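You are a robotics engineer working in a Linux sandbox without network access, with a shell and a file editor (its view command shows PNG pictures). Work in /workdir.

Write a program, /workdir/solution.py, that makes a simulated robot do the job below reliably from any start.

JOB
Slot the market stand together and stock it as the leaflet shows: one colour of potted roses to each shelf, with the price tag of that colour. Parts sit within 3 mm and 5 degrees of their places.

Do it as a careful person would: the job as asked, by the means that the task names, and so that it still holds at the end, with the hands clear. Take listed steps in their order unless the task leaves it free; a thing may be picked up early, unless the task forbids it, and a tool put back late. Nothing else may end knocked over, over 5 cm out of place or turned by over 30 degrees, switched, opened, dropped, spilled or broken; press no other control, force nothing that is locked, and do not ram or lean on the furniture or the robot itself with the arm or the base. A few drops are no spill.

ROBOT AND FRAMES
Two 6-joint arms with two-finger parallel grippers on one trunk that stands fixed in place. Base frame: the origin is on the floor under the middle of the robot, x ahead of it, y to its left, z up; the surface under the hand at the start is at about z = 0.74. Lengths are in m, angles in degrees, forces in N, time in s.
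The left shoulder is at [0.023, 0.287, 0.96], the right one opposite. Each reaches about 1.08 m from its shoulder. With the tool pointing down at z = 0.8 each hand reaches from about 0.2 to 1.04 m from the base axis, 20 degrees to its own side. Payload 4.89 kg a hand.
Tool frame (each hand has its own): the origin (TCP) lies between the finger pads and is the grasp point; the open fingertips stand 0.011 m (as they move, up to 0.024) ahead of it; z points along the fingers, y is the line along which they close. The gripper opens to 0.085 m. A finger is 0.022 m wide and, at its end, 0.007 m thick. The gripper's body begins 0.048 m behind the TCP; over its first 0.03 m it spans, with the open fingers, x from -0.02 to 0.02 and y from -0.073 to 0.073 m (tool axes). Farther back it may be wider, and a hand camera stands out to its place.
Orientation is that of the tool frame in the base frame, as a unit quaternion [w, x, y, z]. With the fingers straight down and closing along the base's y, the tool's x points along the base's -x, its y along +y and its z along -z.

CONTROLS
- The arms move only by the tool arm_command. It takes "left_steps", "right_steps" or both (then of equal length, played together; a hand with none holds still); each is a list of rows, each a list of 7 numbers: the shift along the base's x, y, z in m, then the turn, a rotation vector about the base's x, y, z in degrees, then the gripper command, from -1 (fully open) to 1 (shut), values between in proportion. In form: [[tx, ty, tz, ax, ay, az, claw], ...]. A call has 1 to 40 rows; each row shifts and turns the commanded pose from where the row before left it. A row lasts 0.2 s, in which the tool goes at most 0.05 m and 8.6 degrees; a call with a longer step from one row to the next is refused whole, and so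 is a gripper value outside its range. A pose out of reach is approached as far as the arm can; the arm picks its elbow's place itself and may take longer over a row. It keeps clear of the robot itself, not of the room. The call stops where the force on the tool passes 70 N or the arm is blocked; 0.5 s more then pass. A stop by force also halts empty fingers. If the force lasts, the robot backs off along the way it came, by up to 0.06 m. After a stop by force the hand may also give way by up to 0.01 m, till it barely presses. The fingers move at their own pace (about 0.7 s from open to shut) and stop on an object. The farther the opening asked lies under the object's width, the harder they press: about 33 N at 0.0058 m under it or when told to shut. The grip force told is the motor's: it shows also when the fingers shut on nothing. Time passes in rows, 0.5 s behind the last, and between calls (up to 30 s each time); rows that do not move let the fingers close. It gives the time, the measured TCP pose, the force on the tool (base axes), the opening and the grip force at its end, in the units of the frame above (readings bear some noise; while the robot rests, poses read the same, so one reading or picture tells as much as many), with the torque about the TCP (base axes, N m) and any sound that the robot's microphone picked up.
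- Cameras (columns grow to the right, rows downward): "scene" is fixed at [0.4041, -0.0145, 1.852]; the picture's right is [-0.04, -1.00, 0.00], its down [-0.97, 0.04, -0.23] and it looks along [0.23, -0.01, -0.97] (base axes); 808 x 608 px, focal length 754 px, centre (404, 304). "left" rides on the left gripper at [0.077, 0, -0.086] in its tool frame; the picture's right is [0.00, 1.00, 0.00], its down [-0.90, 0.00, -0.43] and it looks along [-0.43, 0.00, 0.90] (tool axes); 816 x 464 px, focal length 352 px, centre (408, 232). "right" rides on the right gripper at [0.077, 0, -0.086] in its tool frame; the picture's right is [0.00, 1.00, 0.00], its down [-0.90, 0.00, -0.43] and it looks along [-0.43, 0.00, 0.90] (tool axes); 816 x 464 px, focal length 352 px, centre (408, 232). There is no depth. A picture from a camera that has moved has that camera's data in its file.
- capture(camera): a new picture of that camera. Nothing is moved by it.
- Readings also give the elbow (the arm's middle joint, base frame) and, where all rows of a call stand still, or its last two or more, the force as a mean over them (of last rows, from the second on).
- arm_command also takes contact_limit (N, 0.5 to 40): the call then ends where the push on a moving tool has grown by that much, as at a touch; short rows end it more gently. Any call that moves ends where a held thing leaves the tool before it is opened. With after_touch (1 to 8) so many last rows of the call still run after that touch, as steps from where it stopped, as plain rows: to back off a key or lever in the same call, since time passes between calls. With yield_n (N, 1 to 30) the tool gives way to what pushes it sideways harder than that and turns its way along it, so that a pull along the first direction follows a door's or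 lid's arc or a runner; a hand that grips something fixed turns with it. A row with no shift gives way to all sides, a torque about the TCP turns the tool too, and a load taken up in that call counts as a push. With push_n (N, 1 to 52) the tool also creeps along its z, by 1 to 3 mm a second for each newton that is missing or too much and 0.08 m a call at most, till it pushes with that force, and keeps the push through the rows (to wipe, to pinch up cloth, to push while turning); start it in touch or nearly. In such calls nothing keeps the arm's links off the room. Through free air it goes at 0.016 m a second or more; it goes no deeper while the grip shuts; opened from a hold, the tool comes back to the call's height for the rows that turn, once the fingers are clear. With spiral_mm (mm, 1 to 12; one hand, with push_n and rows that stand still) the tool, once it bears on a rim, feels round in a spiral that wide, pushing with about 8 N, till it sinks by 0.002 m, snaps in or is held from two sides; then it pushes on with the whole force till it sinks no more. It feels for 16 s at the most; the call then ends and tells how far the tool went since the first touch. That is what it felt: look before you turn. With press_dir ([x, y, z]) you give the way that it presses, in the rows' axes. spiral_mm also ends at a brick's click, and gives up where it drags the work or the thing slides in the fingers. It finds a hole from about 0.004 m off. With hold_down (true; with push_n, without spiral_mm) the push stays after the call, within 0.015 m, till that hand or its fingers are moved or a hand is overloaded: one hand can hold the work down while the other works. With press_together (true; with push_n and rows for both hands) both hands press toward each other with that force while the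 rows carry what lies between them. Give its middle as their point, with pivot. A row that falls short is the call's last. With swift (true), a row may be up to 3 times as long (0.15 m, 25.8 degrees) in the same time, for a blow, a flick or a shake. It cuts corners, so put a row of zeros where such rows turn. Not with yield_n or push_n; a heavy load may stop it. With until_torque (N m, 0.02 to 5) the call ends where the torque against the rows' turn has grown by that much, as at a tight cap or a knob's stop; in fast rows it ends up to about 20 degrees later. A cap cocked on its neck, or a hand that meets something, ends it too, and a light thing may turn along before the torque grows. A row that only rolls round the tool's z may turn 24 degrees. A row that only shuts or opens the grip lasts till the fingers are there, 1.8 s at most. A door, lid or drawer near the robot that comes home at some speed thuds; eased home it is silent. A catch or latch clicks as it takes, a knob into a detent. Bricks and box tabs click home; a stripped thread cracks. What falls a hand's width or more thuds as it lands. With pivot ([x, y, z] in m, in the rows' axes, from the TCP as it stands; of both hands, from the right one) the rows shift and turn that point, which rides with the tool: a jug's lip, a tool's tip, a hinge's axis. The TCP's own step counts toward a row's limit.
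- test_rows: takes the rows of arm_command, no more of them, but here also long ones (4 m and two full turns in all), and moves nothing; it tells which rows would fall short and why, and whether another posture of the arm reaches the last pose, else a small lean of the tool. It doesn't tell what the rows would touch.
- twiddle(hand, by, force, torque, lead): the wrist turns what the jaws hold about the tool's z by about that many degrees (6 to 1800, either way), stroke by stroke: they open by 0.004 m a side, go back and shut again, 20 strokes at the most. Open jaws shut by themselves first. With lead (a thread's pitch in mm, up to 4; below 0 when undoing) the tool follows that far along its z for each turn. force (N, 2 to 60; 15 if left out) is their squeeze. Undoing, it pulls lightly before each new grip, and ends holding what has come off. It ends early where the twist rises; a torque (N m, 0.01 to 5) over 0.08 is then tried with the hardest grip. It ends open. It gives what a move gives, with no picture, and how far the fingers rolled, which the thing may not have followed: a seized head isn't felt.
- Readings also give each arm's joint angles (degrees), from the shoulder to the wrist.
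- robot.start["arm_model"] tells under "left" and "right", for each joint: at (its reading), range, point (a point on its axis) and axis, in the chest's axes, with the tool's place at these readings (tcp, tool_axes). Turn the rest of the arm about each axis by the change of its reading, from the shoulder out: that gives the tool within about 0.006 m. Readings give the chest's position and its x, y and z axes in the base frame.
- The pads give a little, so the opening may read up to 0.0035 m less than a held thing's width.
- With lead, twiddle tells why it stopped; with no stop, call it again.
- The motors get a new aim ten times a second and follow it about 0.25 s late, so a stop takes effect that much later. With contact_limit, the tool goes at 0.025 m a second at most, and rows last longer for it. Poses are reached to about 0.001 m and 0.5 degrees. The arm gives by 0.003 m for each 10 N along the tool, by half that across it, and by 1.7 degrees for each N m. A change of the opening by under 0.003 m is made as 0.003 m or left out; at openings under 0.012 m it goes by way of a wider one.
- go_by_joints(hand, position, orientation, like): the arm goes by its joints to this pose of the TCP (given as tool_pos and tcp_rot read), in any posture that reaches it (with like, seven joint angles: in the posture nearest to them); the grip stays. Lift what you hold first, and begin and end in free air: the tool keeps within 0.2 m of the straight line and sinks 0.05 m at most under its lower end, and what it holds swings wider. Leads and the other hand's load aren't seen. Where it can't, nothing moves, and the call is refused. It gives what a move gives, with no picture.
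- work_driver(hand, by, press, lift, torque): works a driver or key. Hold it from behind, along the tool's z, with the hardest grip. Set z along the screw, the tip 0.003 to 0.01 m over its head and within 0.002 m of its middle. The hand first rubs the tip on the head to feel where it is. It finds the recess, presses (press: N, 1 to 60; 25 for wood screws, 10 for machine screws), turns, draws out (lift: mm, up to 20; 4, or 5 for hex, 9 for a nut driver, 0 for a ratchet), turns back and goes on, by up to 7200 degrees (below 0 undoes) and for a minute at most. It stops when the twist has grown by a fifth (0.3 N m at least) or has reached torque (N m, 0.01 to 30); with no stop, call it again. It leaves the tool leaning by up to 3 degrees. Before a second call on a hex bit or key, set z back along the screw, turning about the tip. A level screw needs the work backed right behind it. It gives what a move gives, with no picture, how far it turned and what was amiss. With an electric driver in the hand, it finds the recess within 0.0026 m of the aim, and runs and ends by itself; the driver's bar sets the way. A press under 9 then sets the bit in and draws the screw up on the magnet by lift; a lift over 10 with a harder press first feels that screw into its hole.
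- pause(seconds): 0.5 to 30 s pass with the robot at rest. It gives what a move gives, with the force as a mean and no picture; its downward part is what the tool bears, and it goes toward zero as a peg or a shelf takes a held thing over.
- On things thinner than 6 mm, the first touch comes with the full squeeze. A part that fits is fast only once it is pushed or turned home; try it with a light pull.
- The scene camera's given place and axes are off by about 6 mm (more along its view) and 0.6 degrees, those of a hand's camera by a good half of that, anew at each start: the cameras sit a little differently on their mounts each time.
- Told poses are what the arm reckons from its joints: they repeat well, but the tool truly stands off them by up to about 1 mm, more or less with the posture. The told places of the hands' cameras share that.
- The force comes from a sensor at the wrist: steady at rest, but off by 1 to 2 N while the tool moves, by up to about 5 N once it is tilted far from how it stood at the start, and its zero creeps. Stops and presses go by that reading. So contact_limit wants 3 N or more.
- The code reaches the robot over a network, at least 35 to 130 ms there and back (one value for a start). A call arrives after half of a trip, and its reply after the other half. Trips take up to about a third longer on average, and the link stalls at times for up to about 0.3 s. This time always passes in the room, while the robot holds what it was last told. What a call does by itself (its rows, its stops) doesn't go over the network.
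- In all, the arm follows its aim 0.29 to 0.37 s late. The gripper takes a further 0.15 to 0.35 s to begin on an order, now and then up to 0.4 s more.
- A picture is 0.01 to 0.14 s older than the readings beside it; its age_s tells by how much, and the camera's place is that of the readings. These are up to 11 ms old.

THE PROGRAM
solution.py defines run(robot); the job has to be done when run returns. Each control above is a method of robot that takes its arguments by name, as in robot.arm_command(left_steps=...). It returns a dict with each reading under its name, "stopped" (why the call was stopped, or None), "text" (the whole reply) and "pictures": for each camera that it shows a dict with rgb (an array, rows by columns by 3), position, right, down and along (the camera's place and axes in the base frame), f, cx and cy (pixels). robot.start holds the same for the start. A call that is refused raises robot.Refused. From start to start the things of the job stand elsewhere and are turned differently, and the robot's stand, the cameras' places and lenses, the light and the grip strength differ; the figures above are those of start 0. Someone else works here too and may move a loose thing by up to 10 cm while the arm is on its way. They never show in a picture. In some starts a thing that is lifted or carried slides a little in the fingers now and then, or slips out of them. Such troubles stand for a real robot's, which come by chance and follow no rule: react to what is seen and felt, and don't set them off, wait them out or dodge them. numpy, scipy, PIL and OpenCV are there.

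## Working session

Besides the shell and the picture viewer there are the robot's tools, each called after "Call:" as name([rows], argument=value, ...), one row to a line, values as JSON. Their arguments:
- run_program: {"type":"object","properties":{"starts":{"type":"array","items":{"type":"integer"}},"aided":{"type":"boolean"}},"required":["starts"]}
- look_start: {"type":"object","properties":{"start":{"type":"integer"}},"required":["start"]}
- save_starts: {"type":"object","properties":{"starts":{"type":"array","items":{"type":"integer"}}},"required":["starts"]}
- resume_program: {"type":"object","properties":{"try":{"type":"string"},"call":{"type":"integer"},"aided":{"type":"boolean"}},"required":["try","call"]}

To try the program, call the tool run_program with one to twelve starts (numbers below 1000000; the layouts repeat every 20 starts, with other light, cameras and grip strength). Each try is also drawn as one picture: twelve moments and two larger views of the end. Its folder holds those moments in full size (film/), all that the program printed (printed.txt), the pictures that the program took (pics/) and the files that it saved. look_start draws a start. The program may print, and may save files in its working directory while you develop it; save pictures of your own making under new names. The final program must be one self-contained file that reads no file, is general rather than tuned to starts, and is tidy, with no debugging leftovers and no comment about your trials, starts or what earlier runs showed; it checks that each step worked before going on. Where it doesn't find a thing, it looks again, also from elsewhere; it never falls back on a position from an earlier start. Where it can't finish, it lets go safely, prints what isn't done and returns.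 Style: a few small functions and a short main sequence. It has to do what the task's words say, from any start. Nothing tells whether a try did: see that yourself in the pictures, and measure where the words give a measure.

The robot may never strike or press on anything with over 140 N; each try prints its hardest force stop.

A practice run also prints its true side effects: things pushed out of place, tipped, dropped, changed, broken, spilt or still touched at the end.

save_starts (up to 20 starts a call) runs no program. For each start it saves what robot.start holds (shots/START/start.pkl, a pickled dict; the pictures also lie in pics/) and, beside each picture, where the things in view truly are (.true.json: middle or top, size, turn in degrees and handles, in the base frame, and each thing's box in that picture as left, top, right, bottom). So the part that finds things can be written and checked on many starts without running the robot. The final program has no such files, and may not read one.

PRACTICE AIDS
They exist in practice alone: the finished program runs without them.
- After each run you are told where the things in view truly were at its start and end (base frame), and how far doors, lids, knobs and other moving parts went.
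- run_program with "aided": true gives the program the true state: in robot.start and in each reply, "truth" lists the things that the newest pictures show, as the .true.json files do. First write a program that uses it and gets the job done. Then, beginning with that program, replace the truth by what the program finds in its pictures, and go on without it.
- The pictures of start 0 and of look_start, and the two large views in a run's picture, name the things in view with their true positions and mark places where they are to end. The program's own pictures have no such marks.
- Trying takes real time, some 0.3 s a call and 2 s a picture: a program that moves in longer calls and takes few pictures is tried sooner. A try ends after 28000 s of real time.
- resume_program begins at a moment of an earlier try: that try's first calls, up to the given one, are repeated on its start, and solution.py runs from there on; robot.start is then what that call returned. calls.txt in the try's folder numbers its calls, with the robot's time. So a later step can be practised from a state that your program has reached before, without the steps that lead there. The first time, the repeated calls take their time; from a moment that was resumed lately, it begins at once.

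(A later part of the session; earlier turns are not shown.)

```bash
cd /workdir && cat src/10_geometry.py src/20_vision.py
```

```text
import contextlib
import functools
import itertools
from collections import namedtuple

import cv2
import numpy as np
from scipy.spatial import cKDTree
from scipy.spatial.transform import Rotation

MM = 0.001
TABLE = 0.74
TRAY = TABLE + 0.018


# ---------------------------------------------------------------- poses

def shift(x=0.0, y=0.0, z=0.0):
    T = np.eye(4)
    T[:3, 3] = x, y, z
    return T


def turn(axis, degrees):
    T = np.eye(4)
    T[:3, :3] = Rotation.from_euler(axis, degrees, degrees=True).as_matrix()
    return T


def at(x=0.0, y=0.0, z=0.0, spin=0.0):
    """The pose at a point given in mm, turned about z."""
    return shift(x * MM, y * MM, z * MM) @ turn('z', spin)


def nudge(six):
    """The pose for a shift (m) and a rotation vector (degrees)."""
    T = shift(*six[:3])
    T[:3, :3] = Rotation.from_rotvec(six[3:], degrees=True).as_matrix()
    return T


def as_six(T):
    return np.r_[T[:3, 3], Rotation.from_matrix(T[:3, :3]).as_rotvec(degrees=True)]


def step_to(a, b):
    """The shift and the turn, in the base's axes, that take pose a to pose b."""
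    return np.r_[b[:3, 3] - a[:3, 3], as_six(b @ inv(a))[3:]]


def stepped(T, step):
    return shift(*T[:3, 3]) @ nudge(step) @ shift(*-T[:3, 3]) @ T


def raised(T, height):
    return shift(z=height) @ T


def at_height(T, z):
    return raised(T, z - T[2, 3])


def apply(T, points):
    return np.asarray(points, float) @ T[:3, :3].T + T[:3, 3]


def middle(shape, T):
    return apply(T, (shape.points.min(0) + shape.points.max(0)) / 2)


def resting(shape, T, z):
    """The pose, turned as T is, in which a shape rests at this height with its middle over the origin."""
    return shift(*-middle(shape, T)[:2], z - apply(T, shape.points)[:, 2].min()) @ T


def overlap(shape, T, other, pose):
    """Whether a shape shares so much of its edges with another that both must be one thing."""
    return np.mean(cKDTree(apply(pose, other.points)).query(apply(T, shape.points))[0] < 5 * MM) > 0.35


def distance(a, b):
    return np.linalg.norm(np.subtract(a, b), axis=-1)


def unit(v):
    return v / np.maximum(np.linalg.norm(v, axis=-1, keepdims=True), 1e-12)


inv = np.linalg.inv
SAME, DOWN = np.eye(4), turn('y', 180)


# ---------------------------------------------------------------- shapes of the kit (mm)

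def box(u0, u1, v0, v1):
    return [(u0, v0), (u1, v0), (u1, v1), (u0, v1)]


def slot(u, v, du, dv):
    return box(u - du / 2, u + du / 2, v - dv / 2, v + dv / 2)[::-1]


def disc(u, v, radius, count=28):
    return [(u + radius * np.cos(a), v + radius * np.sin(a)) for a in np.arange(count) * 2 * np.pi / count]


def rounded(du, dv, radius):
    corners = [(1, 1), (-1, 1), (-1, -1), (1, -1)]
    return [(su * (du / 2 - radius) + radius * np.cos(a), sv * (dv / 2 - radius) + radius * np.sin(a))
            for k, (su, sv) in enumerate(corners) for a in np.linspace(k, k + 1, 5) * np.pi / 2]


class Plate:
    """A part cut from sheet: an outline and holes in the sheet's (u, v), between two depths w.

    `axes` names the part's axes that u, v and w run along. Cut edges are dark and faces are light;
    `pale` tells which stretches of the outline are light as well. `labels` lie on both faces and count as dark.
    """

    def __init__(self, rings, depths, axes='xyz', pale=lambda u, v: False, labels=(), pitch=2.5):
        rings = [np.array(ring, float) * MM for ring in rings]
        self.depths = np.array(depths, float) * MM
        self.basis = np.eye(3)[['xyz'.index(a) for a in axes]]
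        self.starts = np.vstack(rings)
        self.ends = np.vstack([np.roll(ring, -1, 0) for ring in rings])
        rows = [row for ring in rings for row in self._edge_samples(ring, pale, pitch * MM)]
        rows += [(point, tangent, face, face, inward, -inward, (True, False)) for label in labels
                 for point, tangent, face, _, inward, _, _ in self._edge_samples(np.array(label) * MM, pale, pitch * MM)
                 if face[2]]
        vectors = np.array([row[:6] for row in rows]) @ self.basis
        self.points, self.tangents = vectors[:, 0], vectors[:, 1]
        self.normals, self.inwards = vectors[:, 2:4], vectors[:, 4:6]
        self.light = np.array([row[6] for row in rows])

    def _edge_samples(self, ring, pale, pitch):
        """Points on the edges, each with its tangent and the normal, inward way and tone of its two faces."""
        w = np.array([0.0, 0.0, 1.0])
        corners = np.c_[ring, np.zeros(len(ring))]
        for a, b, c in zip(corners, np.roll(corners, -1, 0), np.roll(corners, -2, 0)):
            t, t2, length = unit(b - a), unit(c - b), np.linalg.norm(b - a)
            out, tone = np.cross(t, w), pale(*(a + b)[:2] / 2 / MM)
            count = int(np.clip(length / pitch, 1, 8 + length / (4 * pitch)))
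            for s, (depth, up) in itertools.product((np.arange(count) + 1) / (count + 1), zip(self.depths, (-1, 1))):
                yield a + s * (b - a) + depth * w, t, up * w, out, -out, -up * w, (True, tone)
            if t @ t2 < 0.5:
                for s in (0.35, 0.5, 0.65):
                    depth = self.depths @ (s, 1 - s)
                    yield b + depth * w, w, out, np.cross(t2, w), -t, t2, (tone, pale(*(b + c)[:2] / 2 / MM))

    def hides(self, eye, points):
        """Which points the part hides from the eye; all in the part's frame."""
        eye, points = self.basis @ eye, points @ self.basis.T
        ray = points - eye
        reach = 1 - 0.6 * MM / np.linalg.norm(ray, axis=1)
        span = (self.depths - eye[2]) / np.where(np.abs(ray[:, 2:]) < 1e-9, 1e-9, ray[:, 2:])
        near, far = np.maximum(span.min(1), 0), np.minimum(span.max(1), reach)
        covered = np.zeros(len(points), bool)
        through = near < far
        p = (eye[:2] + ray[:, :2] * near[:, None])[through, None]
        d = (ray[:, :2] * (far - near)[:, None])[through, None]
        a, e = self.starts - p, self.ends - self.starts
        det = d[..., 0] * e[:, 1] - d[..., 1] * e[:, 0] + 1e-18
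        along_ray = (a[..., 0] * e[:, 1] - a[..., 1] * e[:, 0]) / det
        along_edge = (a[..., 0] * d[..., 1] - a[..., 1] * d[..., 0]) / det
        met = (along_edge >= 0) & (along_edge < 1) & (along_ray > 0)
        covered[through] = (met.sum(1) % 2 == 1) | (met & (along_ray < 1)).any(1)
        return covered


class Group:
    """Several parts, each with its pose, taken as one rigid shape."""

    def __init__(self, parts):
        self.parts = parts
        self.points = np.vstack([apply(T, shape.points) for shape, T in parts])
        self.tangents, self.normals, self.inwards = (
            np.vstack([getattr(shape, name) @ T[:3, :3].T for shape, T in parts])
            for name in ('tangents', 'normals', 'inwards'))
        self.light = np.vstack([shape.light for shape, _ in parts])

    def hides(self, eye, points):
        return hidden(self.parts, eye, points)


def hidden(things, eye, points):
    """Which points any of the things, each a shape with its pose, hides from the eye."""
    covered = np.zeros(len(points), bool)
    for shape, T in things:
        covered[~covered] = shape.hides(apply(inv(T), eye), apply(inv(T), points[~covered]))
    return covered


SIDE_X = 110
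FOOT_SLOT_Y = (-50, 50)
STEP_Y, STEP_Z = (-62, -12, 38), (26, 62, 98)
POST_Y, POST_Z = 76, 170
HOLE_X, TAG_X = (-74, -21, 32), 78


def side_outline():
    ring = [(-87, 0)]
    for y in FOOT_SLOT_Y:
        ring += [(y - 15, 0), (y - 15, -12), (y + 15, -12), (y + 15, 0)]
    ring += [(89, 0), (89, POST_Z), (POST_Y + 3.1, POST_Z), (POST_Y + 3.1, POST_Z - 14), (POST_Y - 3.1, POST_Z - 14),
             (POST_Y - 3.1, POST_Z), (63, POST_Z)]
    for y, z in zip(STEP_Y[::-1], STEP_Z[::-1]):
        ring += [(y + 25, z), (y + 10, z), (y + 10, z + 6.5), (y - 10, z + 6.5), (y - 10, z), (y - 25, z)]
    return ring


def sign_top(x):
    return 36 + 12 * np.sqrt(1 - (x / 126) ** 2)


def sign_outline():
    ring = [(-126, 0)]
    for x in (-SIDE_X, SIDE_X):
        ring += [(x - 3.2, 0), (x - 3.2, 10), (x + 3.2, 10), (x + 3.2, 0)]
    return ring + [(126, 0)] + [(x, sign_top(x)) for x in np.linspace(126, -126, 29)]


def on_side_tab(u, v):
    return v < -1 or any(abs(u - y) < 11 and v > z + 1 for y, z in zip(STEP_Y, STEP_Z))


FOOT = Plate([rounded(256, 196, 8)] + [slot(x, y, 6.2, 30.2) for x in (-SIDE_X, SIDE_X) for y in FOOT_SLOT_Y], (-18, 0))
SIDE = Plate([side_outline()], (-3, 3), 'yzx', on_side_tab)
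SHELF = Plate([rounded(252, 45, 4), slot(-SIDE_X, 0, 6.5, 20.5), slot(SIDE_X, 0, 6.5, 20.5), slot(TAG_X, 0, 20.3, 3.3)]
              + [disc(x, 0, 13.9)[::-1] for x in HOLE_X], (0, 6))
SIGN = Plate([sign_outline()], (-3, 3), 'xzy')
TAG = Plate([box(-18, 18, 0, 28)], (-1.5, 1.5), 'xzy', lambda u, v: True, [slot(0, 15, 25.9, 16.3)], pitch=1.5)
ROSE = Group([(Plate([disc(0, 0, radius, 16)], heights), SAME)
              for radius, heights in ((12, (0, 10)), (16, (18, 26)), (14.5, (35, 45)), (6, (45, 48)))])
ROSE_HEAD = 36 * MM


# ---------------------------------------------------------------- the gripper's shape

CAMERA_MOUNT = at(77, 0, -86) @ turn('y', -25.53) @ turn('z', 90)
BODY_BOXES = np.array([[(-20, 20), (-73, 73), (-80, -48)], [(-42, 42), (-42, 42), (-190, -75)],
                       [(-56, 97), (-24, 24), (-120, -78)], [(-46, 46), (-46, 46), (-290, -190)]]) * MM


def finger_reach(gap):
    """How far the fingertips stand ahead of the grasp point at this opening."""
    return np.sqrt(57.15 ** 2 - (gap / MM / 2 - 4.9) ** 2) * MM - 0.0328


def finger_boxes(gap):
    """Boxes round both fingers at this opening, in the tool's frame: (box, axis, low or high)."""
    tip, half = finger_reach(gap) / MM, gap / MM / 2
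    one = np.array([[(-11, 11), (half, half + 7), (tip - 6, tip)],
                    [(-11, 11), (half, half + 13), (tip - 39, tip - 6)],
                    [(-15, 15), (half, half + 30), (tip - 59, tip - 39)],
                    [(-20, 20), (0.6 * half, min(half + 45, 73)), (-62, tip - 59)]])
    other = one.copy()
    other[:, 1] = -one[:, 1, ::-1]
    return np.vstack([one, other]) * MM


def gripper_boxes(gap):
    return np.vstack([finger_boxes(gap), BODY_BOXES])


def lowest(boxes, T, way=(0, 0, 1)):
    """For each box at this pose of the tool, the least coordinate that it has along a direction."""
    return way @ T[:3, 3] + (boxes * (way @ T[:3, :3])[:, None]).min(2).sum(1)


# ---------------------------------------------------------------- pictures

TINTS = {'red': lambda r, g, b: r - np.maximum(g, b),
         'yellow': lambda r, g, b: np.minimum(r, g) - b,
         'purple': lambda r, g, b: b - g}


class View:
    """A picture with its camera. `lens` is that camera's mounting error, shared by all its pictures.

    For a hand's camera, the tool's place and opening are given: the tool's reading then fixes the camera's place.
    """

    def __init__(self, picture, lens=np.zeros(6), tcp=None, gap=None):
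        self.rgb = np.asarray(picture['rgb'], np.float32)
        self.told = shift(*picture['position'])
        axes = np.column_stack([picture['right'], picture['down'], picture['along']])
        self.told[:3, :3] = Rotation.from_matrix(axes).as_matrix()
        self.f, self.centre = picture['f'], np.array([picture['cx'], picture['cy']]) - 0.5
        self.lens, self.tones = lens, {}
        self.free = np.zeros(self.rgb.shape[:2], np.uint8)
        self.free[2:-6, 2:-2] = 1
        if tcp is not None:
            self.tool = self.told @ inv(CAMERA_MOUNT)
            self.tool[:3, 3] = tcp
            self.told = self.tool @ CAMERA_MOUNT
            for block in finger_boxes(gap) + (-0.7 * MM, 0.7 * MM):
                pixels = self.project(apply(self.tool, list(itertools.product(*block))))
                cv2.fillConvexPoly(self.free, cv2.convexHull(pixels.round().astype(np.int32)), 0)

    @property
    def pose(self):
        return self.told @ nudge(self.lens)

    @property
    def eye(self):
        return self.pose[:3, 3]

    def tone(self, colour):
        """An image in which things of this colour are bright; about 0 to 1."""
        if colour not in self.tones:
            rgb = cv2.GaussianBlur(self.rgb, (0, 0), 0.8)
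            if colour in TINTS:
                image = TINTS[colour](*rgb.transpose(2, 0, 1)) / (rgb.max(2) + 8)
            elif colour == 'white':
                rgb *= (0.84, 0.91, 1)  # the pots' white is a warm one, and the trays' grey a cool one
                image = (rgb.min(2) / 255) ** 2.2 * (rgb.min(2) / (rgb.max(2) + 1)) ** 2
            else:
                image = cv2.GaussianBlur(((self.rgb[..., 1:] / 255) ** 2.2).mean(2), (0, 0), 0.7)
            self.tones[colour] = image
        return self.tones[colour]

    def project(self, points, pose=None):
        local = apply(inv(self.pose if pose is None else pose), points)
        return self.centre + self.f * local[..., :2] / np.maximum(local[..., 2:], 1e-3)

    def rays(self, pixels):
        flat = (np.asarray(pixels, float) - self.centre) / self.f
        return unit(np.concatenate([flat, np.ones_like(flat[..., :1])], -1) @ self.pose[:3, :3].T)

    def steepness(self, points):
        return unit(self.eye - points)[..., 2]

    def sample(self, colour, pixels):
        """The tone at these pixels; nan outside the picture and on the fingers."""
        grid = np.clip(pixels, -9, 9999).astype(np.float32).reshape(len(pixels), -1, 2)
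        values = cv2.remap(self.tone(colour), grid, None, cv2.INTER_LINEAR)
        values[cv2.remap(self.free, grid, None, cv2.INTER_NEAREST) == 0] = np.nan
        return values.reshape(pixels.shape[:-1])


def contrast(inside, outside, colour):
    return inside - outside if colour in TINTS else (inside - outside) / (inside + outside + 0.03)


def best_views(views, points, count=4):
    """The views that show most of these points from near and from above."""
    def merit(view):
        shown = ~np.isnan(view.sample('wood', view.project(points)))
        return np.mean(shown * view.steepness(points) / distance(view.eye, points))
    return sorted(views, key=merit)[-count:]


# ---------------------------------------------------------------- fitting a shape's edges to pictures

def visible_edges(view, shape, T, colour, others):
    """The shape's edge points in sight, their normals in the picture and the sign of the contrast due there."""
    eye = apply(inv(T), view.eye)
    facing = np.einsum('nfk,nk->nf', shape.normals, unit(eye - shape.points)) > 0.02
    keep = facing.any(1) & ~(facing.all(1) & (shape.light[:, 0] == shape.light[:, 1]))
    keep[keep] = ~hidden([(shape, T), *others], view.eye, apply(T, shape.points[keep]))
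    index = np.flatnonzero(keep)
    face = np.where(facing[index, 0], 0, 1)
    points = shape.points[index]
    pixels = view.project(apply(T, points))
    along = unit(view.project(apply(T, points + MM * shape.tangents[index])) - pixels)
    inward = view.project(apply(T, points + MM * shape.inwards[index, face])) - pixels
    across = along[:, ::-1] * (1, -1)
    across *= np.where((across * inward).sum(1) < 0, -1, 1)[:, None]
    sign = np.where(shape.light[index, face], 1, -1)
    if colour not in TINTS:
        shaded = shape.normals[index, face] @ T[2, :3] < 0.7
        sign[shaded & (sign > 0) & ~facing[index].all(1)] = 0
    return points, pixels, across, sign


def match_edges(view, shape, T, colour, others, reach):
    """For each edge point in sight, the best edge within `reach` pixels across it, and that edge's strength.

    From close by, a coloured thing's edges are taken by brightness, since those of its tint shift with the background.
    """
    points, pixels, across, sign = visible_edges(view, shape, T, colour, others)
    if not len(points):
        return points, pixels, across, np.zeros(0)
    due = np.ones(len(points), bool)
    if colour in TINTS and reach <= 2:
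        outer, inner = (view.sample(colour, pixels + way * across) for way in (-1.5, 1.5))
        due, colour, sign = sign * (inner - outer) > 0.02, 'wood', 0 * sign
    steps = np.arange(-reach - 1, reach + 1.25, 0.5)
    lines = pixels[:, None, None] + steps[:, None, None] * across[:, None, None] \
        + np.array([-1.0, 0, 1])[:, None] * (across[:, ::-1] * (1, -1))[:, None, None]
    profile = view.sample(colour, lines).mean(2)
    seen = ~np.isnan(profile).any(1)
    points, pixels, across, sign, due, profile = (a[seen] for a in (points, pixels, across, sign, due, profile))
    slope = profile[:, 2:] - profile[:, :-2]
    if colour not in TINTS:
        slope /= 2 * profile.mean(1, keepdims=True) + 0.03
    strength = np.where(sign[:, None] == 0, np.abs(slope), sign[:, None] * slope)
    steps = steps[1:-1]
    peak = (strength[:, 1:-1] >= strength[:, :-2]) & (strength[:, 1:-1] > strength[:, 2:])
    best = 1 + (peak * strength[:, 1:-1] * np.exp(-0.7 * (steps[1:-1] / reach) ** 2)).argmax(1)
    rows = np.arange(len(best))
    before, top, after = (strength[rows, best + k] for k in (-1, 0, 1))
    offset = steps[best] + 0.25 * np.clip((after - before) / np.maximum(2 * top - before - after, 1e-6), -1, 1)
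    return points, pixels + offset[:, None] * across, across, np.where(peak[rows, best - 1] & due, top, 0)


def solve(residuals, x, spread, weight, tolerance, rounds=3):
    """Robust least squares from x on; `spread` tells how far each unknown is expected to lie from zero."""
    x, free = x.copy(), np.flatnonzero(spread)
    for _ in range(rounds):
        r = residuals(x)
        J = np.column_stack([(residuals(x + 1e-4 * spread * np.eye(len(x))[k]) - r) / 1e-4 for k in free])
        w = weight / (1 + (r / tolerance) ** 2) ** 2
        step = np.linalg.solve(J.T @ (J * w[:, None]) + np.eye(len(free)), -J.T @ (w * r) - x[free] / spread[free])
        x[free] += step * spread[free]
    return x


def fit(views, shape, guess, spread, colour='wood', others=(), reaches=(8, 5, 3, 2, 2), frame=None, lens_spread=(0,) * 6):
    """Refine a shape's pose on its edges. Returns the share of its edges in sight that were found, and the pose.

    `spread` gives the guess's doubt along and about the base's axes, or those of `frame` (mm, degrees).
    With `lens_spread` the camera's mounting error is refined as well.
    """
    frame = shift(*middle(shape, guess)) if frame is None else frame
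    local = inv(frame) @ guess
    spread = np.r_[spread, lens_spread] * np.tile([MM, MM, MM, 1, 1, 1], 2)
    x = np.r_[np.zeros(6), views[0].lens]
    for reach in reaches:
        found = [match_edges(view, shape, frame @ nudge(x[:6]) @ local, colour, others, reach) for view in views]
        strength = np.concatenate([f[3] for f in found])
        if len(strength) < 15:
            return 0.0, guess

        def residuals(x):
            T = frame @ nudge(x[:6]) @ local
            poses = [view.told @ nudge(x[6:]) if spread[6:].any() else view.pose for view in views]
            return np.concatenate([((view.project(apply(T, points), pose) - pixels) * across).sum(1)
                                   for view, pose, (points, pixels, across, _) in zip(views, poses, found)])

        x = solve(residuals, x, spread, np.clip(strength / 0.15, 0, 1) ** 2, 0.6 * reach)
        views[0].lens[:] = x[6:]
    return float(np.mean((np.abs(residuals(x)) < 1.0) & (strength > 0.03))), frame @ nudge(x[:6]) @ local


def surest(fits):
    return max(fits, key=lambda pair: pair[0], default=(0.0, None))


# ---------------------------------------------------------------- searching the table

def contrast_maps(views, colour, xs, ys, z):
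    """Over a level grid, the mean contrast across an edge for each of 16 ways that it may face."""
    grid = np.stack([*np.meshgrid(xs, ys, indexing='ij'), np.full((len(xs), len(ys)), z)], -1)
    total, count = np.zeros((2, 8) + grid.shape[:2], np.float32)
    for view in views:
        image = view.sample(colour, view.project(grid))
        image[view.steepness(grid) < 0.6] = np.nan
        for k in range(8):
            dx, dy = np.cos(k * np.pi / 8), np.sin(k * np.pi / 8)
            inside, outside = (cv2.warpAffine(image, np.array([[1, 0, -s * dy], [0, 1, -s * dx]]), image.shape[::-1])
                               for s in (1, -1))
            step = np.clip(contrast(inside, outside, colour) / 0.3, -1, 1)
            total[k] += np.nan_to_num(step)
            count[k] += ~np.isnan(step)
    mean = total / np.maximum(count, min(len(views), 2))
    return np.vstack([mean, -mean])


def upper_edges(shape, rest):
    """A hundred points on the edges of the faces that look up, and the way toward the lighter side at each."""
    index, face = np.nonzero(shape.normals @ rest[2, :3] > 0.85)
    some = np.linspace(0, len(index) - 1, 100).astype(int)
    index, face = index[some], face[some]
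    lighter = shape.inwards[index, face] @ rest[:3, :3].T * np.where(shape.light[index, face], 1, -1)[:, None]
    return apply(rest, shape.points[index]), np.degrees(np.arctan2(lighter[:, 1], lighter[:, 0]))


def search(views, shape, rests, area, colour='wood', count=8, cell=3 * MM):
    """Likely poses, the best first, of a shape that rests in one of these ways, shifted over the area and turned."""
    edges = [upper_edges(shape, rest) for rest in rests]
    radius = max(np.linalg.norm(points[:, :2], axis=1).max() for points, _ in edges)
    pad = int(radius / cell) + 2
    xs, ys = (np.arange(low - pad * cell, high + pad * cell, cell) for low, high in area)
    n, m = len(xs) - 2 * pad, len(ys) - 2 * pad
    maps, peaks = {}, []
    for rest, (points, lighter) in zip(rests, edges):
        levels = np.round(points[:, 2] / cell).astype(int)
        maps.update({k: contrast_maps(views, colour, xs, ys, k * cell) for k in set(levels) - set(maps)})
        best, best_yaw = np.zeros((2, n, m), np.float32)
        for yaw in np.arange(0, 360, np.degrees(1.3 * cell / radius)):
            cells = pad + np.round(apply(turn('z', yaw), points)[:, :2] / cell).astype(int)
            score = np.zeros((n, m), np.float32)
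            for (i, j), k, way in zip(cells, levels, np.round((lighter + yaw) / 22.5).astype(int) % 16):
                score += maps[k][way, i:i + n, j:j + m]
            best_yaw[score > best] = yaw
            best = np.maximum(best, score)
        for _ in range(count):
            i, j = np.unravel_index(best.argmax(), best.shape)
            peaks.append((best[i, j], shift(xs[pad + i], ys[pad + j]) @ turn('z', best_yaw[i, j]) @ rest))
            for u, v in [(0, 0), *np.round(apply(turn('z', best_yaw[i, j]), points)[:, :2] / cell)]:
                cv2.circle(best, (int(j + v), int(i + u)), 5, 0, -1)
    return [T for _, T in sorted(peaks, key=lambda peak: -peak[0])[:count]]


@functools.lru_cache(32)
def patches(view, colour, tint, least=40):
    """The patches with at least this tint that are wholly in sight: the ray to each, and its two half axes in radians."""
    mask = cv2.morphologyEx((view.tone(colour) > tint) * view.free, cv2.MORPH_CLOSE, np.ones((3, 3)))
    _, labels, stats, _ = cv2.connectedComponentsWithStats(mask)
    rim = cv2.erode(view.free, np.ones((3, 3))) == 0
    found = []
    for k in set(np.flatnonzero(stats[:, cv2.CC_STAT_AREA] > least)) - set(labels[rim]):
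        rays = view.rays(np.argwhere(labels == k)[:, ::-1])
        weights = (rays @ view.pose[:3, 2]) ** 3
        variances = np.linalg.eigvalsh(np.cov(rays.T, aweights=weights))
        found.append((unit(weights @ rays), 2 * np.sqrt(np.abs(variances[:0:-1]))))
    return found


def meeting_point(eyes, rays):
    across = np.eye(3) - np.einsum('ni,nj->nij', rays, rays)
    return np.linalg.solve(across.sum(0), np.einsum('nij,nj->i', across, eyes))


def spots(views, colour, tint, least, most):
    """Points over the table where several views see a patch whose half axes lie between these sizes (mm)."""
    sights = [(view.eye, *patch) for view in views for patch in patches(view, colour, tint)]
    if len(sights) < 2:
        return []
    eyes, rays, sizes = map(np.array, zip(*sights))

    def witnesses(point):
        size = sizes * distance(point, eyes)[:, None] / MM
        miss = np.linalg.norm(np.cross(point - eyes, rays), axis=1)
        return set(np.flatnonzero((miss < 3.5 * MM) & (size > least).all(1) & (size < most).all(1)))

    pairs = [list(pair) for pair in itertools.combinations(range(len(rays)), 2)]
    points = [meeting_point(eyes[pair], rays[pair]) for pair in pairs if rays[pair[0]] @ rays[pair[1]] < 0.99]
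    groups = [witnesses(point) for point in points if TABLE - 0.01 < point[2] < TABLE + 0.2]
    found = []
    while groups and len(best := max(groups, key=len)) > 1:
        found.append(meeting_point(eyes[list(best)], rays[list(best)]))
        groups = [group for group in groups if not group & best]
    return found


def table_end(view, side):
    """How far out to this side the view shows the table's wood."""
    xs, ys = np.arange(0.56, 0.9, 0.02), np.arange(-0.2, 1.0, 0.005)
    grid = np.stack(np.broadcast_arrays(xs, side * ys[:, None], TABLE), -1)
    tone = view.sample('yellow', view.project(grid))
    seen = (~np.isnan(tone)).sum(1) > 2
    profile = np.nanmedian(tone[seen], axis=1)
    return ys[seen][profile > 0.7 * np.percentile(profile, 85)].max()
```

```bash
cd /workdir && cat src/30_hand.py
```

```text
# ---------------------------------------------------------------- arms

LINK_RADIUS = 0.07
WIDE = 0.085
STILL = np.zeros(6)
GRAIN = np.repeat([0.5 * MM, 0.35], 3)  # how far the arm's coarse steps alone leave it off its aim


class Trouble(Exception):
    """A step that did not work. `spot` is the place to look at before trying again."""

    def __init__(self, text, spot=None):
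        super().__init__(text)
        self.spot = spot


class Chain:
    """An arm's kinematics, for telling beforehand whether it reaches a pose and where its joints then are."""

    def __init__(self, model, start):
        chest = shift(*start['chest position'])
        chest[:3, :3] = np.transpose(start['chest axes'])
        used = [k for k, axis in enumerate(model['axis']) if any(axis)]
        self.home, self.limits = np.array(model['at'])[used], np.array(model['range'])[used]
        self.limits[2, 0], self.limits[4] = 10, (15, 165)  # short of a straight elbow and a straight wrist
        self.points = apply(chest, model['point'])[used]
        self.axes = unit(np.array(model['axis'])[used] @ chest[:3, :3].T)
        self.tool = shift(*model['tcp'])
        self.tool[:3, :3] = Rotation.from_matrix(np.transpose(model['tool_axes'])).as_matrix()
        self.tool = chest @ self.tool

    def forward(self, angles):
        """The tool's pose at these joint angles, and the joints' places and axes."""
        T, points, axes = np.eye(4), [], []
        turns = Rotation.from_rotvec(self.axes * (angles - self.home)[:, None], degrees=True).as_matrix()
        for point, axis, R in zip(self.points, self.axes, turns):
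            points.append(apply(T, point))
            axes.append(T[:3, :3] @ axis)
            joint = shift(*(point - R @ point))
            joint[:3, :3] = R
            T = T @ joint
        return T @ self.tool, np.array(points), np.array(axes)

    def solve(self, target):
        """Joint angles for a pose, in the arm's present posture; None if it is out of reach."""
        angles = self.home.copy()
        for _ in range(30):
            T, points, axes = self.forward(angles)
            error = np.r_[target[:3, 3] - T[:3, 3], Rotation.from_matrix(target[:3, :3] @ T[:3, :3].T).as_rotvec()]
            if np.abs(error).max() < 2e-4:
                angles[-1] = (angles[-1] + 180) % 360 - 180
                return angles
            J = np.hstack([np.cross(axes, T[:3, 3] - points), axes]).T
            step = np.degrees(J.T @ np.linalg.solve(J @ J.T + 1e-4 * np.eye(6), error))
            angles += step * min(1, 30 / max(np.abs(step[:-1]).max(), 1))
        return None


class Hand:
    """One arm with its gripper and camera.

    `aim` is the commanded pose, which the arm follows in coarse steps. `bound` is how far out to its side the table
    is known to go; a wall may stand beyond. `load` is the kind of thing in the fingers, `origin` and `grasp` where
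    and how it was taken, and `held` its pose in the tool's frame.
    """

    def __init__(self, robot, name):
        self.robot, self.name, self.side = robot, name, 1 if name == 'left' else -1
        self.chain = Chain(robot.start['arm_model'][name], robot.start)
        self.lens, self.claw = np.zeros(6), -1.0
        self.load = self.origin = self.grasp = self.held = None
        self.bound = (self.side * self.chain.points[:, 1]).max() + LINK_RADIUS
        self._read(robot.start)
        self.aim = self.pose

    def _read(self, reply):
        w, x, y, z = reply[self.name + '_tcp_rot']
        self.pose = shift(*reply[self.name + '_tool_pos'])
        self.pose[:3, :3] = Rotation.from_quat([x, y, z, w]).as_matrix()
        self.gap = reply[self.name + '_finger_gap']

    def _links(self, angles):
        joints = self.chain.forward(angles)[1][2:]
        return np.linspace(joints[:-1], joints[1:], 8).reshape(-1, 3)

    def outmost(self, target):
        """How far out to its side the arm comes at a pose."""
        angles = self.chain.solve(target)
        arm = 0 if angles is None else (self.side * self._links(angles)[:, 1]).max() + LINK_RADIUS
        return max(arm, -lowest(BODY_BOXES, target, (0, -self.side, 0)).min())

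    def ease(self, target, cloud=None):
        """The least room, in degrees, that the joints have left at a pose.

        It is negative where the pose is out of reach, or takes the arm past the bound, to the table, to the trunk,
        to where the other hand is parked or into the cloud.
        """
        angles = self.chain.solve(target)
        if angles is None:
            return -1.0
        links = self._links(angles)
        inboard = any(((links[:, 0] < x) & (self.side * links[:, 1] < y)).any() for x, y in ((0.24, 0.2), (0.54, -0.15)))
        crowded = cloud is not None and cloud.query(links)[0].min() < LINK_RADIUS
        if inboard or crowded or links[:, 2].min() < TABLE + 0.06 or self.outmost(target) > self.bound:
            return -1.0
        return min(*(angles - self.chain.limits[:, 0]), *(self.chain.limits[:, 1] - angles))

    def path(self, a, b, pace):
        """The poses, row by row, on the straight line from a to b; in a wide turn the joints move evenly."""
        stops = [a, b]
        if np.linalg.norm(step_to(a, b)[3:]) > 40:
            ends = self.chain.solve(a), self.chain.solve(b)
            if ends[0] is not None and ends[1] is not None:
                for share in (0.25, 0.5, 0.75):
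                    stops.insert(-1, self.chain.forward(ends[0] + share * (ends[1] - ends[0]))[0])
                    stops[-2][:3, 3] = (a + share * (b - a))[:3, 3]
        poses = []
        for start, end in zip(stops, stops[1:]):
            leg = step_to(start, end)
            count = int(np.ceil(max(np.linalg.norm(leg[:3]) / pace, np.linalg.norm(leg[3:]) / 8.4) - 1e-6))
            poses += [stepped(start, leg * (k + 1) / count) for k in range(count)]
        return poses

    def send(self, steps, **options):
        """Play rows of shifts and turns with the present grip. Returns why the call was stopped, if it was."""
        for k in range(0, len(steps), 40):
            rows = [[*map(float, step), self.claw] for step in steps[k:k + 40]]
            reply = self.robot.arm_command(**{self.name + '_steps': rows}, **options)
            self._read(reply)
            for step in steps[k:k + 40]:
                self.aim = stepped(self.aim, step)
            lag = step_to(self.aim, self.pose)
            if reply['stopped'] or np.linalg.norm(lag[:3]) > 5 * MM:
                self.aim = self.pose
            elif len(steps) > 6 and not options:
                self.aim = stepped(self.aim, lag - 0.85 * np.clip(lag, -GRAIN, GRAIN))
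            if self.load and not self.holds():
                spot, self.load = middle(self.load.shape, self.pose @ self.held), None
                raise Trouble('it slipped out of the fingers', spot)
            if reply['stopped']:
                return reply['stopped']
        return None

    def go(self, *targets, pace=0.045, **options):
        """Move through the poses, `pace` metres a row at most, and stand for a row at each."""
        steps = []
        for a, b in zip((self.aim, *targets), targets):
            poses = [a] + self.path(a, b, pace)
            steps += [step_to(*pair) for pair in zip(poses, poses[1:])] + [STILL] * (len(poses) > 1)
        return self.send(steps, **options)

    def grip(self, gap, wait=True):
        """Set the opening, now or with the next move."""
        claw = float(np.clip(1 - 2 * gap / WIDE, -1, 1))
        changed, self.claw = claw != self.claw, claw
        if changed and wait:
            self.send([STILL])

    def holds(self):
        return -self.load.squeeze / 2 < self.gap - self.grasp.width < 2.5 * MM

    def release(self):
        """Let go and draw the fingers back."""
        self.load = None
        self.grip(self.grasp.opening)
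        self.go(self.aim @ at(z=-35), pace=0.012)

    def look(self):
        return View(self.robot.capture(camera=self.name)['pictures'][self.name], self.lens, self.pose[:3, 3], self.gap)


def viewpoint(point, reach, yaw, lean):
    """The tool pose whose camera looks at a point from this far; `lean` tips the view toward the horizon."""
    tool = turn('z', yaw) @ turn('y', -lean) @ DOWN
    camera = tool @ CAMERA_MOUNT
    return shift(*(point - reach * camera[:3, 2] - camera[:3, 3])) @ turn('z', yaw) @ at(30) @ turn('y', -lean) @ DOWN
```

```bash
cd /workdir && cat src/40_kinds.py
```

```text
# ---------------------------------------------------------------- the kinds of things, and how each is seen and held

AREA = (0.40, 1.05), (-0.80, 0.70)
NEARBY = 0.13
SURE = 0.56
TILTS = 0, -15, 15, -30, 30
Grasp = namedtuple('Grasp', 'cost pose width opening spare floor')


def grasps(frames, tilts, bites, width, opening, least, floor=-99, corner=0):
    """Ways to take a thing, as poses of the tool in its frame. Frames and bites come the best first; lengths in mm.

    The fingers close along a frame's y onto its origin, and the tool is tilted about that line. The tips go past it
    by a bite, or by `least` if something stops them. Over the thing's seat they must stay above `floor`.
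    `corner` shifts tilted fingers sideways, so that they take hold with their lower corner.
    """
    return [Grasp(0.3 * i + abs(tilt) / 25 + j,
                  frame @ turn('y', tilt) @ at(-np.sign(tilt) * corner, 0, finger_reach(width * MM) / MM - bite) @ DOWN,
                  *np.array([width, opening, bite - least, floor]) * MM)
            for (i, frame), tilt, (j, bite) in itertools.product(enumerate(frames), tilts, enumerate(bites))]


def flat_grasps(frame, bite, width, opening):
    """Ways to take a board that lies on either face by two of its edges. The frame's x is across the board."""
    return grasps([frame @ turn('z', spin) @ turn('y', way) for way in (90, -90) for spin in (0, 180)],
                  (0, 25, -25, 45, -45, 65, -65), (bite,), width, opening, 0, corner=10)


class Board:
    """A flat part of the kit, known by its edges.

    It is laid out with its origin at height `rest`, and `faces` are its turns when it lies flat. It looks the same when
    turned by its `twins`. It goes `depth` into its seat, and has found its way in when it is under `slack` over it.
    `grasps` serve to set it in, and `regrasps` to move it to where one of those can be had.
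    `play` is the doubt about its pose in the fingers, and `swings` the angles by which it may have turned in them.
    """

    colour, squeeze, lookout = 'wood', 6 * MM, (0.05, 0.08)
    play, swings = (0.6, 0.5, 0.3, 0.3, 0.3, 0.7), ()

    def __init__(self, name, shape, rest, faces=(), twins=(), depth=0, slack=0, holds=(), regrasps=()):
        self.name, self.shape, self.rest, self.faces, self.twins = name, shape, rest, faces, [SAME, *twins]
        self.depth, self.slack, self.marks, self.grasps, self.regrasps = depth * MM, slack * MM, shape.points, holds, regrasps
        self.lying = [resting(shape, turn('z', yaw) @ face, 0) for yaw in (0, 180, 45, 135, -45, -135, 90, -90) for face in faces]

    def _fit(self, views, guess, spread, others, **options):
        views = best_views(views, apply(guess, self.shape.points))
        return fit(views, self.shape, guess, spread, self.colour, others, **options)

    def _guesses(self, views, rests, area, count):
        return search(views, self.shape, rests, area, self.colour, count)

    def _sure(self, fits):
        return [T for share, T in sorted(fits, key=lambda pair: -pair[0]) if share > SURE]

    def find(self, views, others, area=AREA):
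        """Poses, the surest first, at which the views show such a thing as it was laid out."""
        guesses = self._guesses(views, [shift(z=self.rest)], area, 8)
        return [at_height(T, self.rest) for T in self._sure(self._fit(views, T, (5, 5, 1, 0, 0, 3), others) for T in guesses)]

    def find_near(self, views, others, spot):
        """Poses of such things near a spot: as laid out, lying flat, or leaning."""
        area, wider = (np.add.outer(spot[:2], (-reach, reach)) for reach in (NEARBY, 2 * NEARBY))
        yield from self.find(views, others, area)
        level = [resting(self.shape, face, z) for face in self.faces for z in np.arange(TABLE, TRAY + 0.05, 0.009)]
        leaning = [resting(self.shape, turn('xy', (roll, pitch)) @ face, z) for face in self.faces for z in (TABLE, TRAY)
                   for roll in (0, -9, 9, -20, 20) for pitch in (0, -4, 4, -8, 8, -13, 13, -19, 19, -25, 25)]
        for rests, area in ((level, wider), (leaning, area)):
            yield from self._sure(self._fit(views, T, (5, 5, 5, 4, 4, 3), others, reaches=(12, 8, 5, 3, 2, 2))
                                  for T in self._guesses(views, rests, area, 16))

    def confirm(self, view, guess, others):
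        """The thing's pose, if the view shows it about where it was; else None."""
        share, T = self._fit([view], guess, (2, 2, 0.5, 0, 0, 1), others)
        return at_height(T, guess[2, 3]) if share > 0.5 else None

    def over_seat(self, views, seat, others):
        """The thing's pose, if the views show it in its seat or somewhat over it; else None."""
        fits = [self._fit(views, raised(seat, height), (1, 1, 2, 1, 1, 1), others) for height in (0, 5 * MM, 10 * MM)]
        return next(iter(self._sure((share + 0.05 * (k == 0), T) for k, (share, T) in enumerate(fits))), None)

    def in_hand(self, view, held):
        """The thing's pose in the tool's frame, which is about `held` unless it has slid; None if it is not seen there."""
        def sighted(slip, spread=(2, 0.5, 2, 0.4, 3, 0.7)):
            return self._fit([view], view.tool @ slip @ held, spread, (), frame=view.tool)

        (share, T), slid = sighted(SAME, self.play), sighted(SAME)
        if slid[0] > share - 0.02 and middle(self.shape, slid[1])[2] < middle(self.shape, T)[2] - 2 * MM:
            share, T = slid
        if share < 0.9:
            ways = [(0, 0, 1), -view.tool[2, :3] * (1, 0, 1)][:1 + (view.tool[2, 2] > -0.95)]
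            slips = [at(*np.multiply(way, far)) for way in ways for far in range(0, 24, 3)]
            slid = surest(map(sighted, slips + [at(z=17) @ turn('y', angle) @ at(z=-17) for angle in self.swings]))
            share, T = slid if slid[0] > share + 0.1 else (share, T)
        return inv(view.tool) @ T if share > 0.45 else None


class Sign(Board):
    """The sign. Only its short ends tell its place along its length."""

    def _guesses(self, views, rests, area, count):
        return [T @ at(x) for T in super()._guesses(views, rests, area, count) for x in (0, -14, 14)]


class Tag(Board):
    """A price tag: a coloured plate round a white label. It is taken by its ends, as the sign stands close behind it."""

    lookout, play, swings = (0, 0.035), (1, 0.5, 0.4, 0.3, 2, 0.7), range(-35, 36, 7)
    border = np.array([(x, 0, z) for x in (-15.7, -8, 0, 8, 15.7) for z in (3.4, 14, 25.6) if abs(x) > 8 or z != 14]) * MM
    label = np.array([(x, 0, z) for x in (-11, 11) for z in (9, 21)]) * MM
    tab, beside = (np.array([(x, 0, z) for x in xs for z in (-3, -7)]) * MM for xs in ((-6, 0, 6), (-15, 15)))

    def __init__(self, colour):
        super().__init__(
            colour + ' tag', TAG, TRAY, [turn('x', 90)], [turn('z', 180)], depth=10, slack=3,
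            holds=grasps([at(z=22, spin=90), at(z=22, spin=-90)], (0, -15, 15, -30), (6, 2), 36, 41, 1, floor=21),
            regrasps=grasps([at(z=22), at(z=22, spin=180)], TILTS, (8,), 3, 16, 2) + flat_grasps(at(z=21, spin=90), 2.3, 36, 43))
        self.colour, self.tint = colour, 0.22 if colour == 'purple' else 0.38

    def _tone(self, views, T, points, colour):
        tones = np.concatenate([view.sample(colour, view.project(apply(T, points))) for view in views])
        return np.nansum(tones) / max(np.sum(~np.isnan(tones)), 1)

    def _fit(self, views, guess, spread, others, **options):
        """As for any board, but a tag counts only in its own colour."""
        share, T = super()._fit(views, guess, spread, others, **options)
        views = best_views(views, apply(T, self.border))
        tones = {colour: self._tone(views, T, self.border, colour) for colour in TINTS}
        return share * (tones.pop(self.colour) > max(tones.values()) + 0.1), T

    def find_near(self, views, others, spot):
        """Poses of such a tag near a spot, turned in any way. Its wooden tab tells which edge is the lower one."""
        def hue(T):
            return self._tone(views, T, self.border, self.colour) - self._tone(views, T, self.label, self.colour)

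        def tabbed(T):
            return sum(self._tone(views, T, self.tab, tone) - self._tone(views, T, self.beside, tone) for tone in ('wood', 'yellow'))

        for point in spots(views, self.colour, self.tint, (15, 0), (30, 25)):
            if distance(point[:2], spot[:2]) < NEARBY:
                guesses = (shift(*point) @ turn('xz', (lean, yaw)) @ at(z=-14) for lean in (0, 30, 60, 90) for yaw in range(0, 360, 10))
                fits = [self._fit(views, T, (3, 3, 3, 12, 12, 8), others) for T in sorted(guesses, key=hue)[-12:]]
                for T in self._sure(fits)[:1]:
                    fits = [self._fit(views, T @ flip, (3, 3, 3, 12, 12, 8), others, reaches=(3, 2, 2)) for flip in (SAME, at(z=28) @ DOWN)]
                    yield surest((share + tabbed(T), T) for share, T in fits)[1]
        yield from self.find(views, others, np.add.outer(spot[:2], (-NEARBY, NEARBY)))


class Rose:
    """A potted rose, known by its coloured head and white pot. It is taken gently by the pot's collar."""

    shape, rest, squeeze, depth, slack, lookout, swings = ROSE, TRAY, 3 * MM, 18 * MM, 15.5 * MM, (0, 0.035), ()
    marks, twins = np.array([(0, 0, 0), (0, 0, ROSE_HEAD)]), [turn('z', yaw) for yaw in range(0, 360, 18)]
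    fallen = [DOWN] + [turn('yz', (lean, yaw)) for lean in (90, 60) for yaw in range(0, 360, 5)]
    lying = [resting(ROSE, turn('zyz', (90, -90, yaw)), 0) for yaw in (0, -40, 40, -80, 80)]
    regrasps = grasps([at(z=22, spin=90)], (0, -25, 25, -42, 50, -70, 70, -90, 90, -110, 110, -135, 135, -160, 160), (11, 5), 32, 42, 1)
    grasps = (grasps([at(z=22, spin=spin) for spin in (90, -90, 54, 126)], (0, -20, 20), (11, 5), 32, 42, 1, floor=19.5)
              + grasps([at(z=22, spin=spin) for spin in (90, -90)], (-42, 50), (5,), 32, 42, 1, floor=19.5))

    def __init__(self, colour):
        self.name, self.colour, self.tint = colour + ' rose', colour, 0.48

    def find(self, views, others):
        """Poses at which the views show such a rose standing on a tray."""
        heads = spots(views, self.colour, self.tint, (11.5, 10), (18.5, 17.5))
        return [shift(*head[:2], TRAY) for head in heads if abs(head[2] - ROSE_HEAD - TRAY) < 5 * MM]

    def find_near(self, views, others, spot):
        """Poses of such roses near a spot. One counts as fallen if it is low or its pot stands out; else as upright."""
        tags = [middle(TAG, T) for shape, T in others if shape is TAG]
        for head in spots(views, self.colour, self.tint, (11.5, 3.5), (18.5, 17.5)):
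            if distance(head[:2], spot[:2]) < NEARBY and all(distance(head, tag) > 0.015 for tag in tags):
                doubt, T = self._settle(views, head, SAME)
                if doubt > 1 or abs(T[2, 3] - TRAY) > MM:
                    doubts, poses = zip(*(self._settle(views, head, attitude) for attitude in self.fallen))
                    merits = self._pot_contrast(views, head, np.array(poses)) - 0.2 * np.array(doubts)
                    if merits.max() > 0.2 - 0.2 * doubt or head[2] < TABLE + 0.026:
                        doubt, T = doubts[merits.argmax()], poses[merits.argmax()]
                if doubt < 2.5:
                    yield T

    def _settle(self, views, head, attitude):
        """For a rose turned thus near where its colour is seen, the views' disagreement (mm) and the pose.

        It may rest on the table or on a tray, or else be held up by something at the height where it is seen.
        """
        T, options = shift(*head) @ attitude @ shift(z=-ROSE_HEAD), [(9.0, SAME)]
        low = apply(T, self.shape.points)[:, 2].min()
        for z, doubt in ((TABLE, 0), (TRAY, 0), (max(low, TABLE), 0.6)):
            seen = self._sightings(views, raised(T, z - low), 14 * MM)
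            if len(seen) > 1:
                pose = np.median(seen, axis=0)
                scatter = np.minimum(distance(np.array(seen)[:, :3, 3], pose[:3, 3]) / MM, 4)
                options.append((doubt + (scatter.sum() + 2) / len(seen) + 0.5 * (0.1 < pose[2, 2] < 0.9), pose))
        return min(options, key=lambda pair: pair[0])

    def _pot_contrast(self, views, spot, poses):
        """For each of these poses near a spot, how much whiter the views are at the pot than round it."""
        origins, axes, contrasts = poses[:, :3, 3], poses[:, :3, 2], []
        for view in views:
            span = np.linspace(-55, 55, 51) * MM * view.f / distance(spot, view.eye)
            pixels = view.project(spot) + np.array(list(itertools.product(span, span)))
            white = view.sample('white', pixels)
            rays, white = view.rays(pixels[~np.isnan(white)]), white[~np.isnan(white)]
            to_head, to_collar, to_pot = (
                np.linalg.norm(np.cross((origins + height * axes - view.eye)[:, None], rays), axis=2) / MM
                for height in (ROSE_HEAD, 22 * MM, 10 * MM))
            beyond = np.minimum(to_collar - 15, to_pot - 12)
            inside = (beyond < 0) & ((to_head > 17) | (axes @ rays.T > 0.3))
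            around = (beyond > 3) & (beyond < 9) & (to_head > 20)
            if len(white) > 1600:
                pot, ground = inside @ white / (inside.sum(1) + 5), (around @ white ** 2 / (around.sum(1) + 1)) ** 0.5
                contrasts.append(contrast(pot, ground, 'white'))
        return np.mean(contrasts or [np.zeros(len(poses))], axis=0)

    def confirm(self, view, guess, others, within=5 * MM):
        """The guess, shifted level to where the view shows a head; None if none is near."""
        axis, weights, misses = guess[:3, 2], np.array([1, 1, 6]), []
        from_above = axis @ unit(view.eye - guess[:3, 3]) > 0.8  # the petals' rim, which is higher, then gives the outline
        head = apply(guess, (0, 0, ROSE_HEAD + 2 * MM * from_above))
        reach = distance(head, view.eye)
        for ray, size in patches(view, self.colour, self.tint):
            (long, short), along = size * reach / MM, ray @ axis
            behind_pot = along > -0.3
            if 11 < long < 20 and short > (3.5 if behind_pot else 8):
                covered = behind_pot * max(np.hypot(10.3, 15 * along) - short, 0) * MM
                ray = ray - unit(axis - along * ray) * covered / reach
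                misses.append(view.eye - head + ray * ((head - view.eye) @ (ray * weights)) / (ray @ (ray * weights)))
        best = min(misses, key=np.linalg.norm, default=None)
        return None if best is None or np.linalg.norm(best) > within else shift(*best[:2]) @ guess

    def _sightings(self, views, guess, within):
        return [T for T in (self.confirm(view, guess, (), within) for view in views) if T is not None]

    def over_seat(self, views, seat, others):
        """The rose's pose, if the views show its head about where it is due; else None."""
        seen = self._sightings(views, seat, 5 * MM)
        return np.median(seen, axis=0) if seen else None

    def in_hand(self, view, held):
        return held


FOOT_BOARD = Board('foot', FOOT, TRAY)
SIDE_BOARD = Board(
    'side', SIDE, TRAY, [turn('y', 90), turn('y', -90)], depth=12, slack=2.5,
    holds=grasps([at(0, 29, 90, spin=90)], (0, -15, 15, -30), (10,), 6, 20, 4),
    regrasps=flat_grasps(at(0, POST_Y, 118), 3.8, 26, 38))
SHELF_BOARD = Board(
    'shelf', SHELF, TRAY + 0.012, [SAME], [at(z=6) @ turn('x', 180)], depth=8, slack=1.8,
    holds=grasps([at(x, 0, 3, spin) for x in (0, -40, 40) for spin in (0, 180)], TILTS, (12, 3), 45, 58, 0),
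    regrasps=grasps([at(x, 0, 3, spin) for x in (0, -40, 40, -105, 105) for spin in (0, 180)], TILTS, (8, 3), 45, 52, 0))
SIGN_BOARD = Sign(
    'sign', SIGN, TRAY, [turn('x', 90)], [turn('z', 180)], depth=24, slack=2.5,
    holds=grasps([at(spin=spin) @ at(-48, 0, 30) for spin in (0, 180)], TILTS, (10,), 6, 20, 2)
    + grasps([at(z=24) @ turn('zx', (spin, 90)) for spin in (0, 180)], (0,), (3,), 48, 56, 0, floor=-36))
COLOURS = 'purple', 'red', 'yellow'
ROSES = {colour: Rose(colour) for colour in COLOURS}
TAGS = {colour: Tag(colour) for colour in COLOURS}

# The leaflet's steps in their order: each thing, and its place in the frame of the foot.
SHELVES = [at(0, y, z) for y, z in zip(STEP_Y, STEP_Z)]
FRAME = [(SIDE_BOARD, at(x)) for x in (-SIDE_X, SIDE_X)] + [(SHELF_BOARD, T) for T in SHELVES] \
    + [(SIGN_BOARD, at(0, POST_Y, POST_Z - 24))]
# A tag goes in as early as it can, since it may jolt its shelf; the rose next to it has to come first.
STOCK = [(TAGS[colour], shelf @ at(x, 0, 6)) if x == TAG_X else (ROSES[colour], shelf @ at(x, 0, -12))
         for colour, shelf in zip(COLOURS, SHELVES[::-1]) for x in (HOLE_X[2], TAG_X, HOLE_X[1], HOLE_X[0])]
KINDS = list(dict.fromkeys(kind for kind, _ in FRAME + STOCK))
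```

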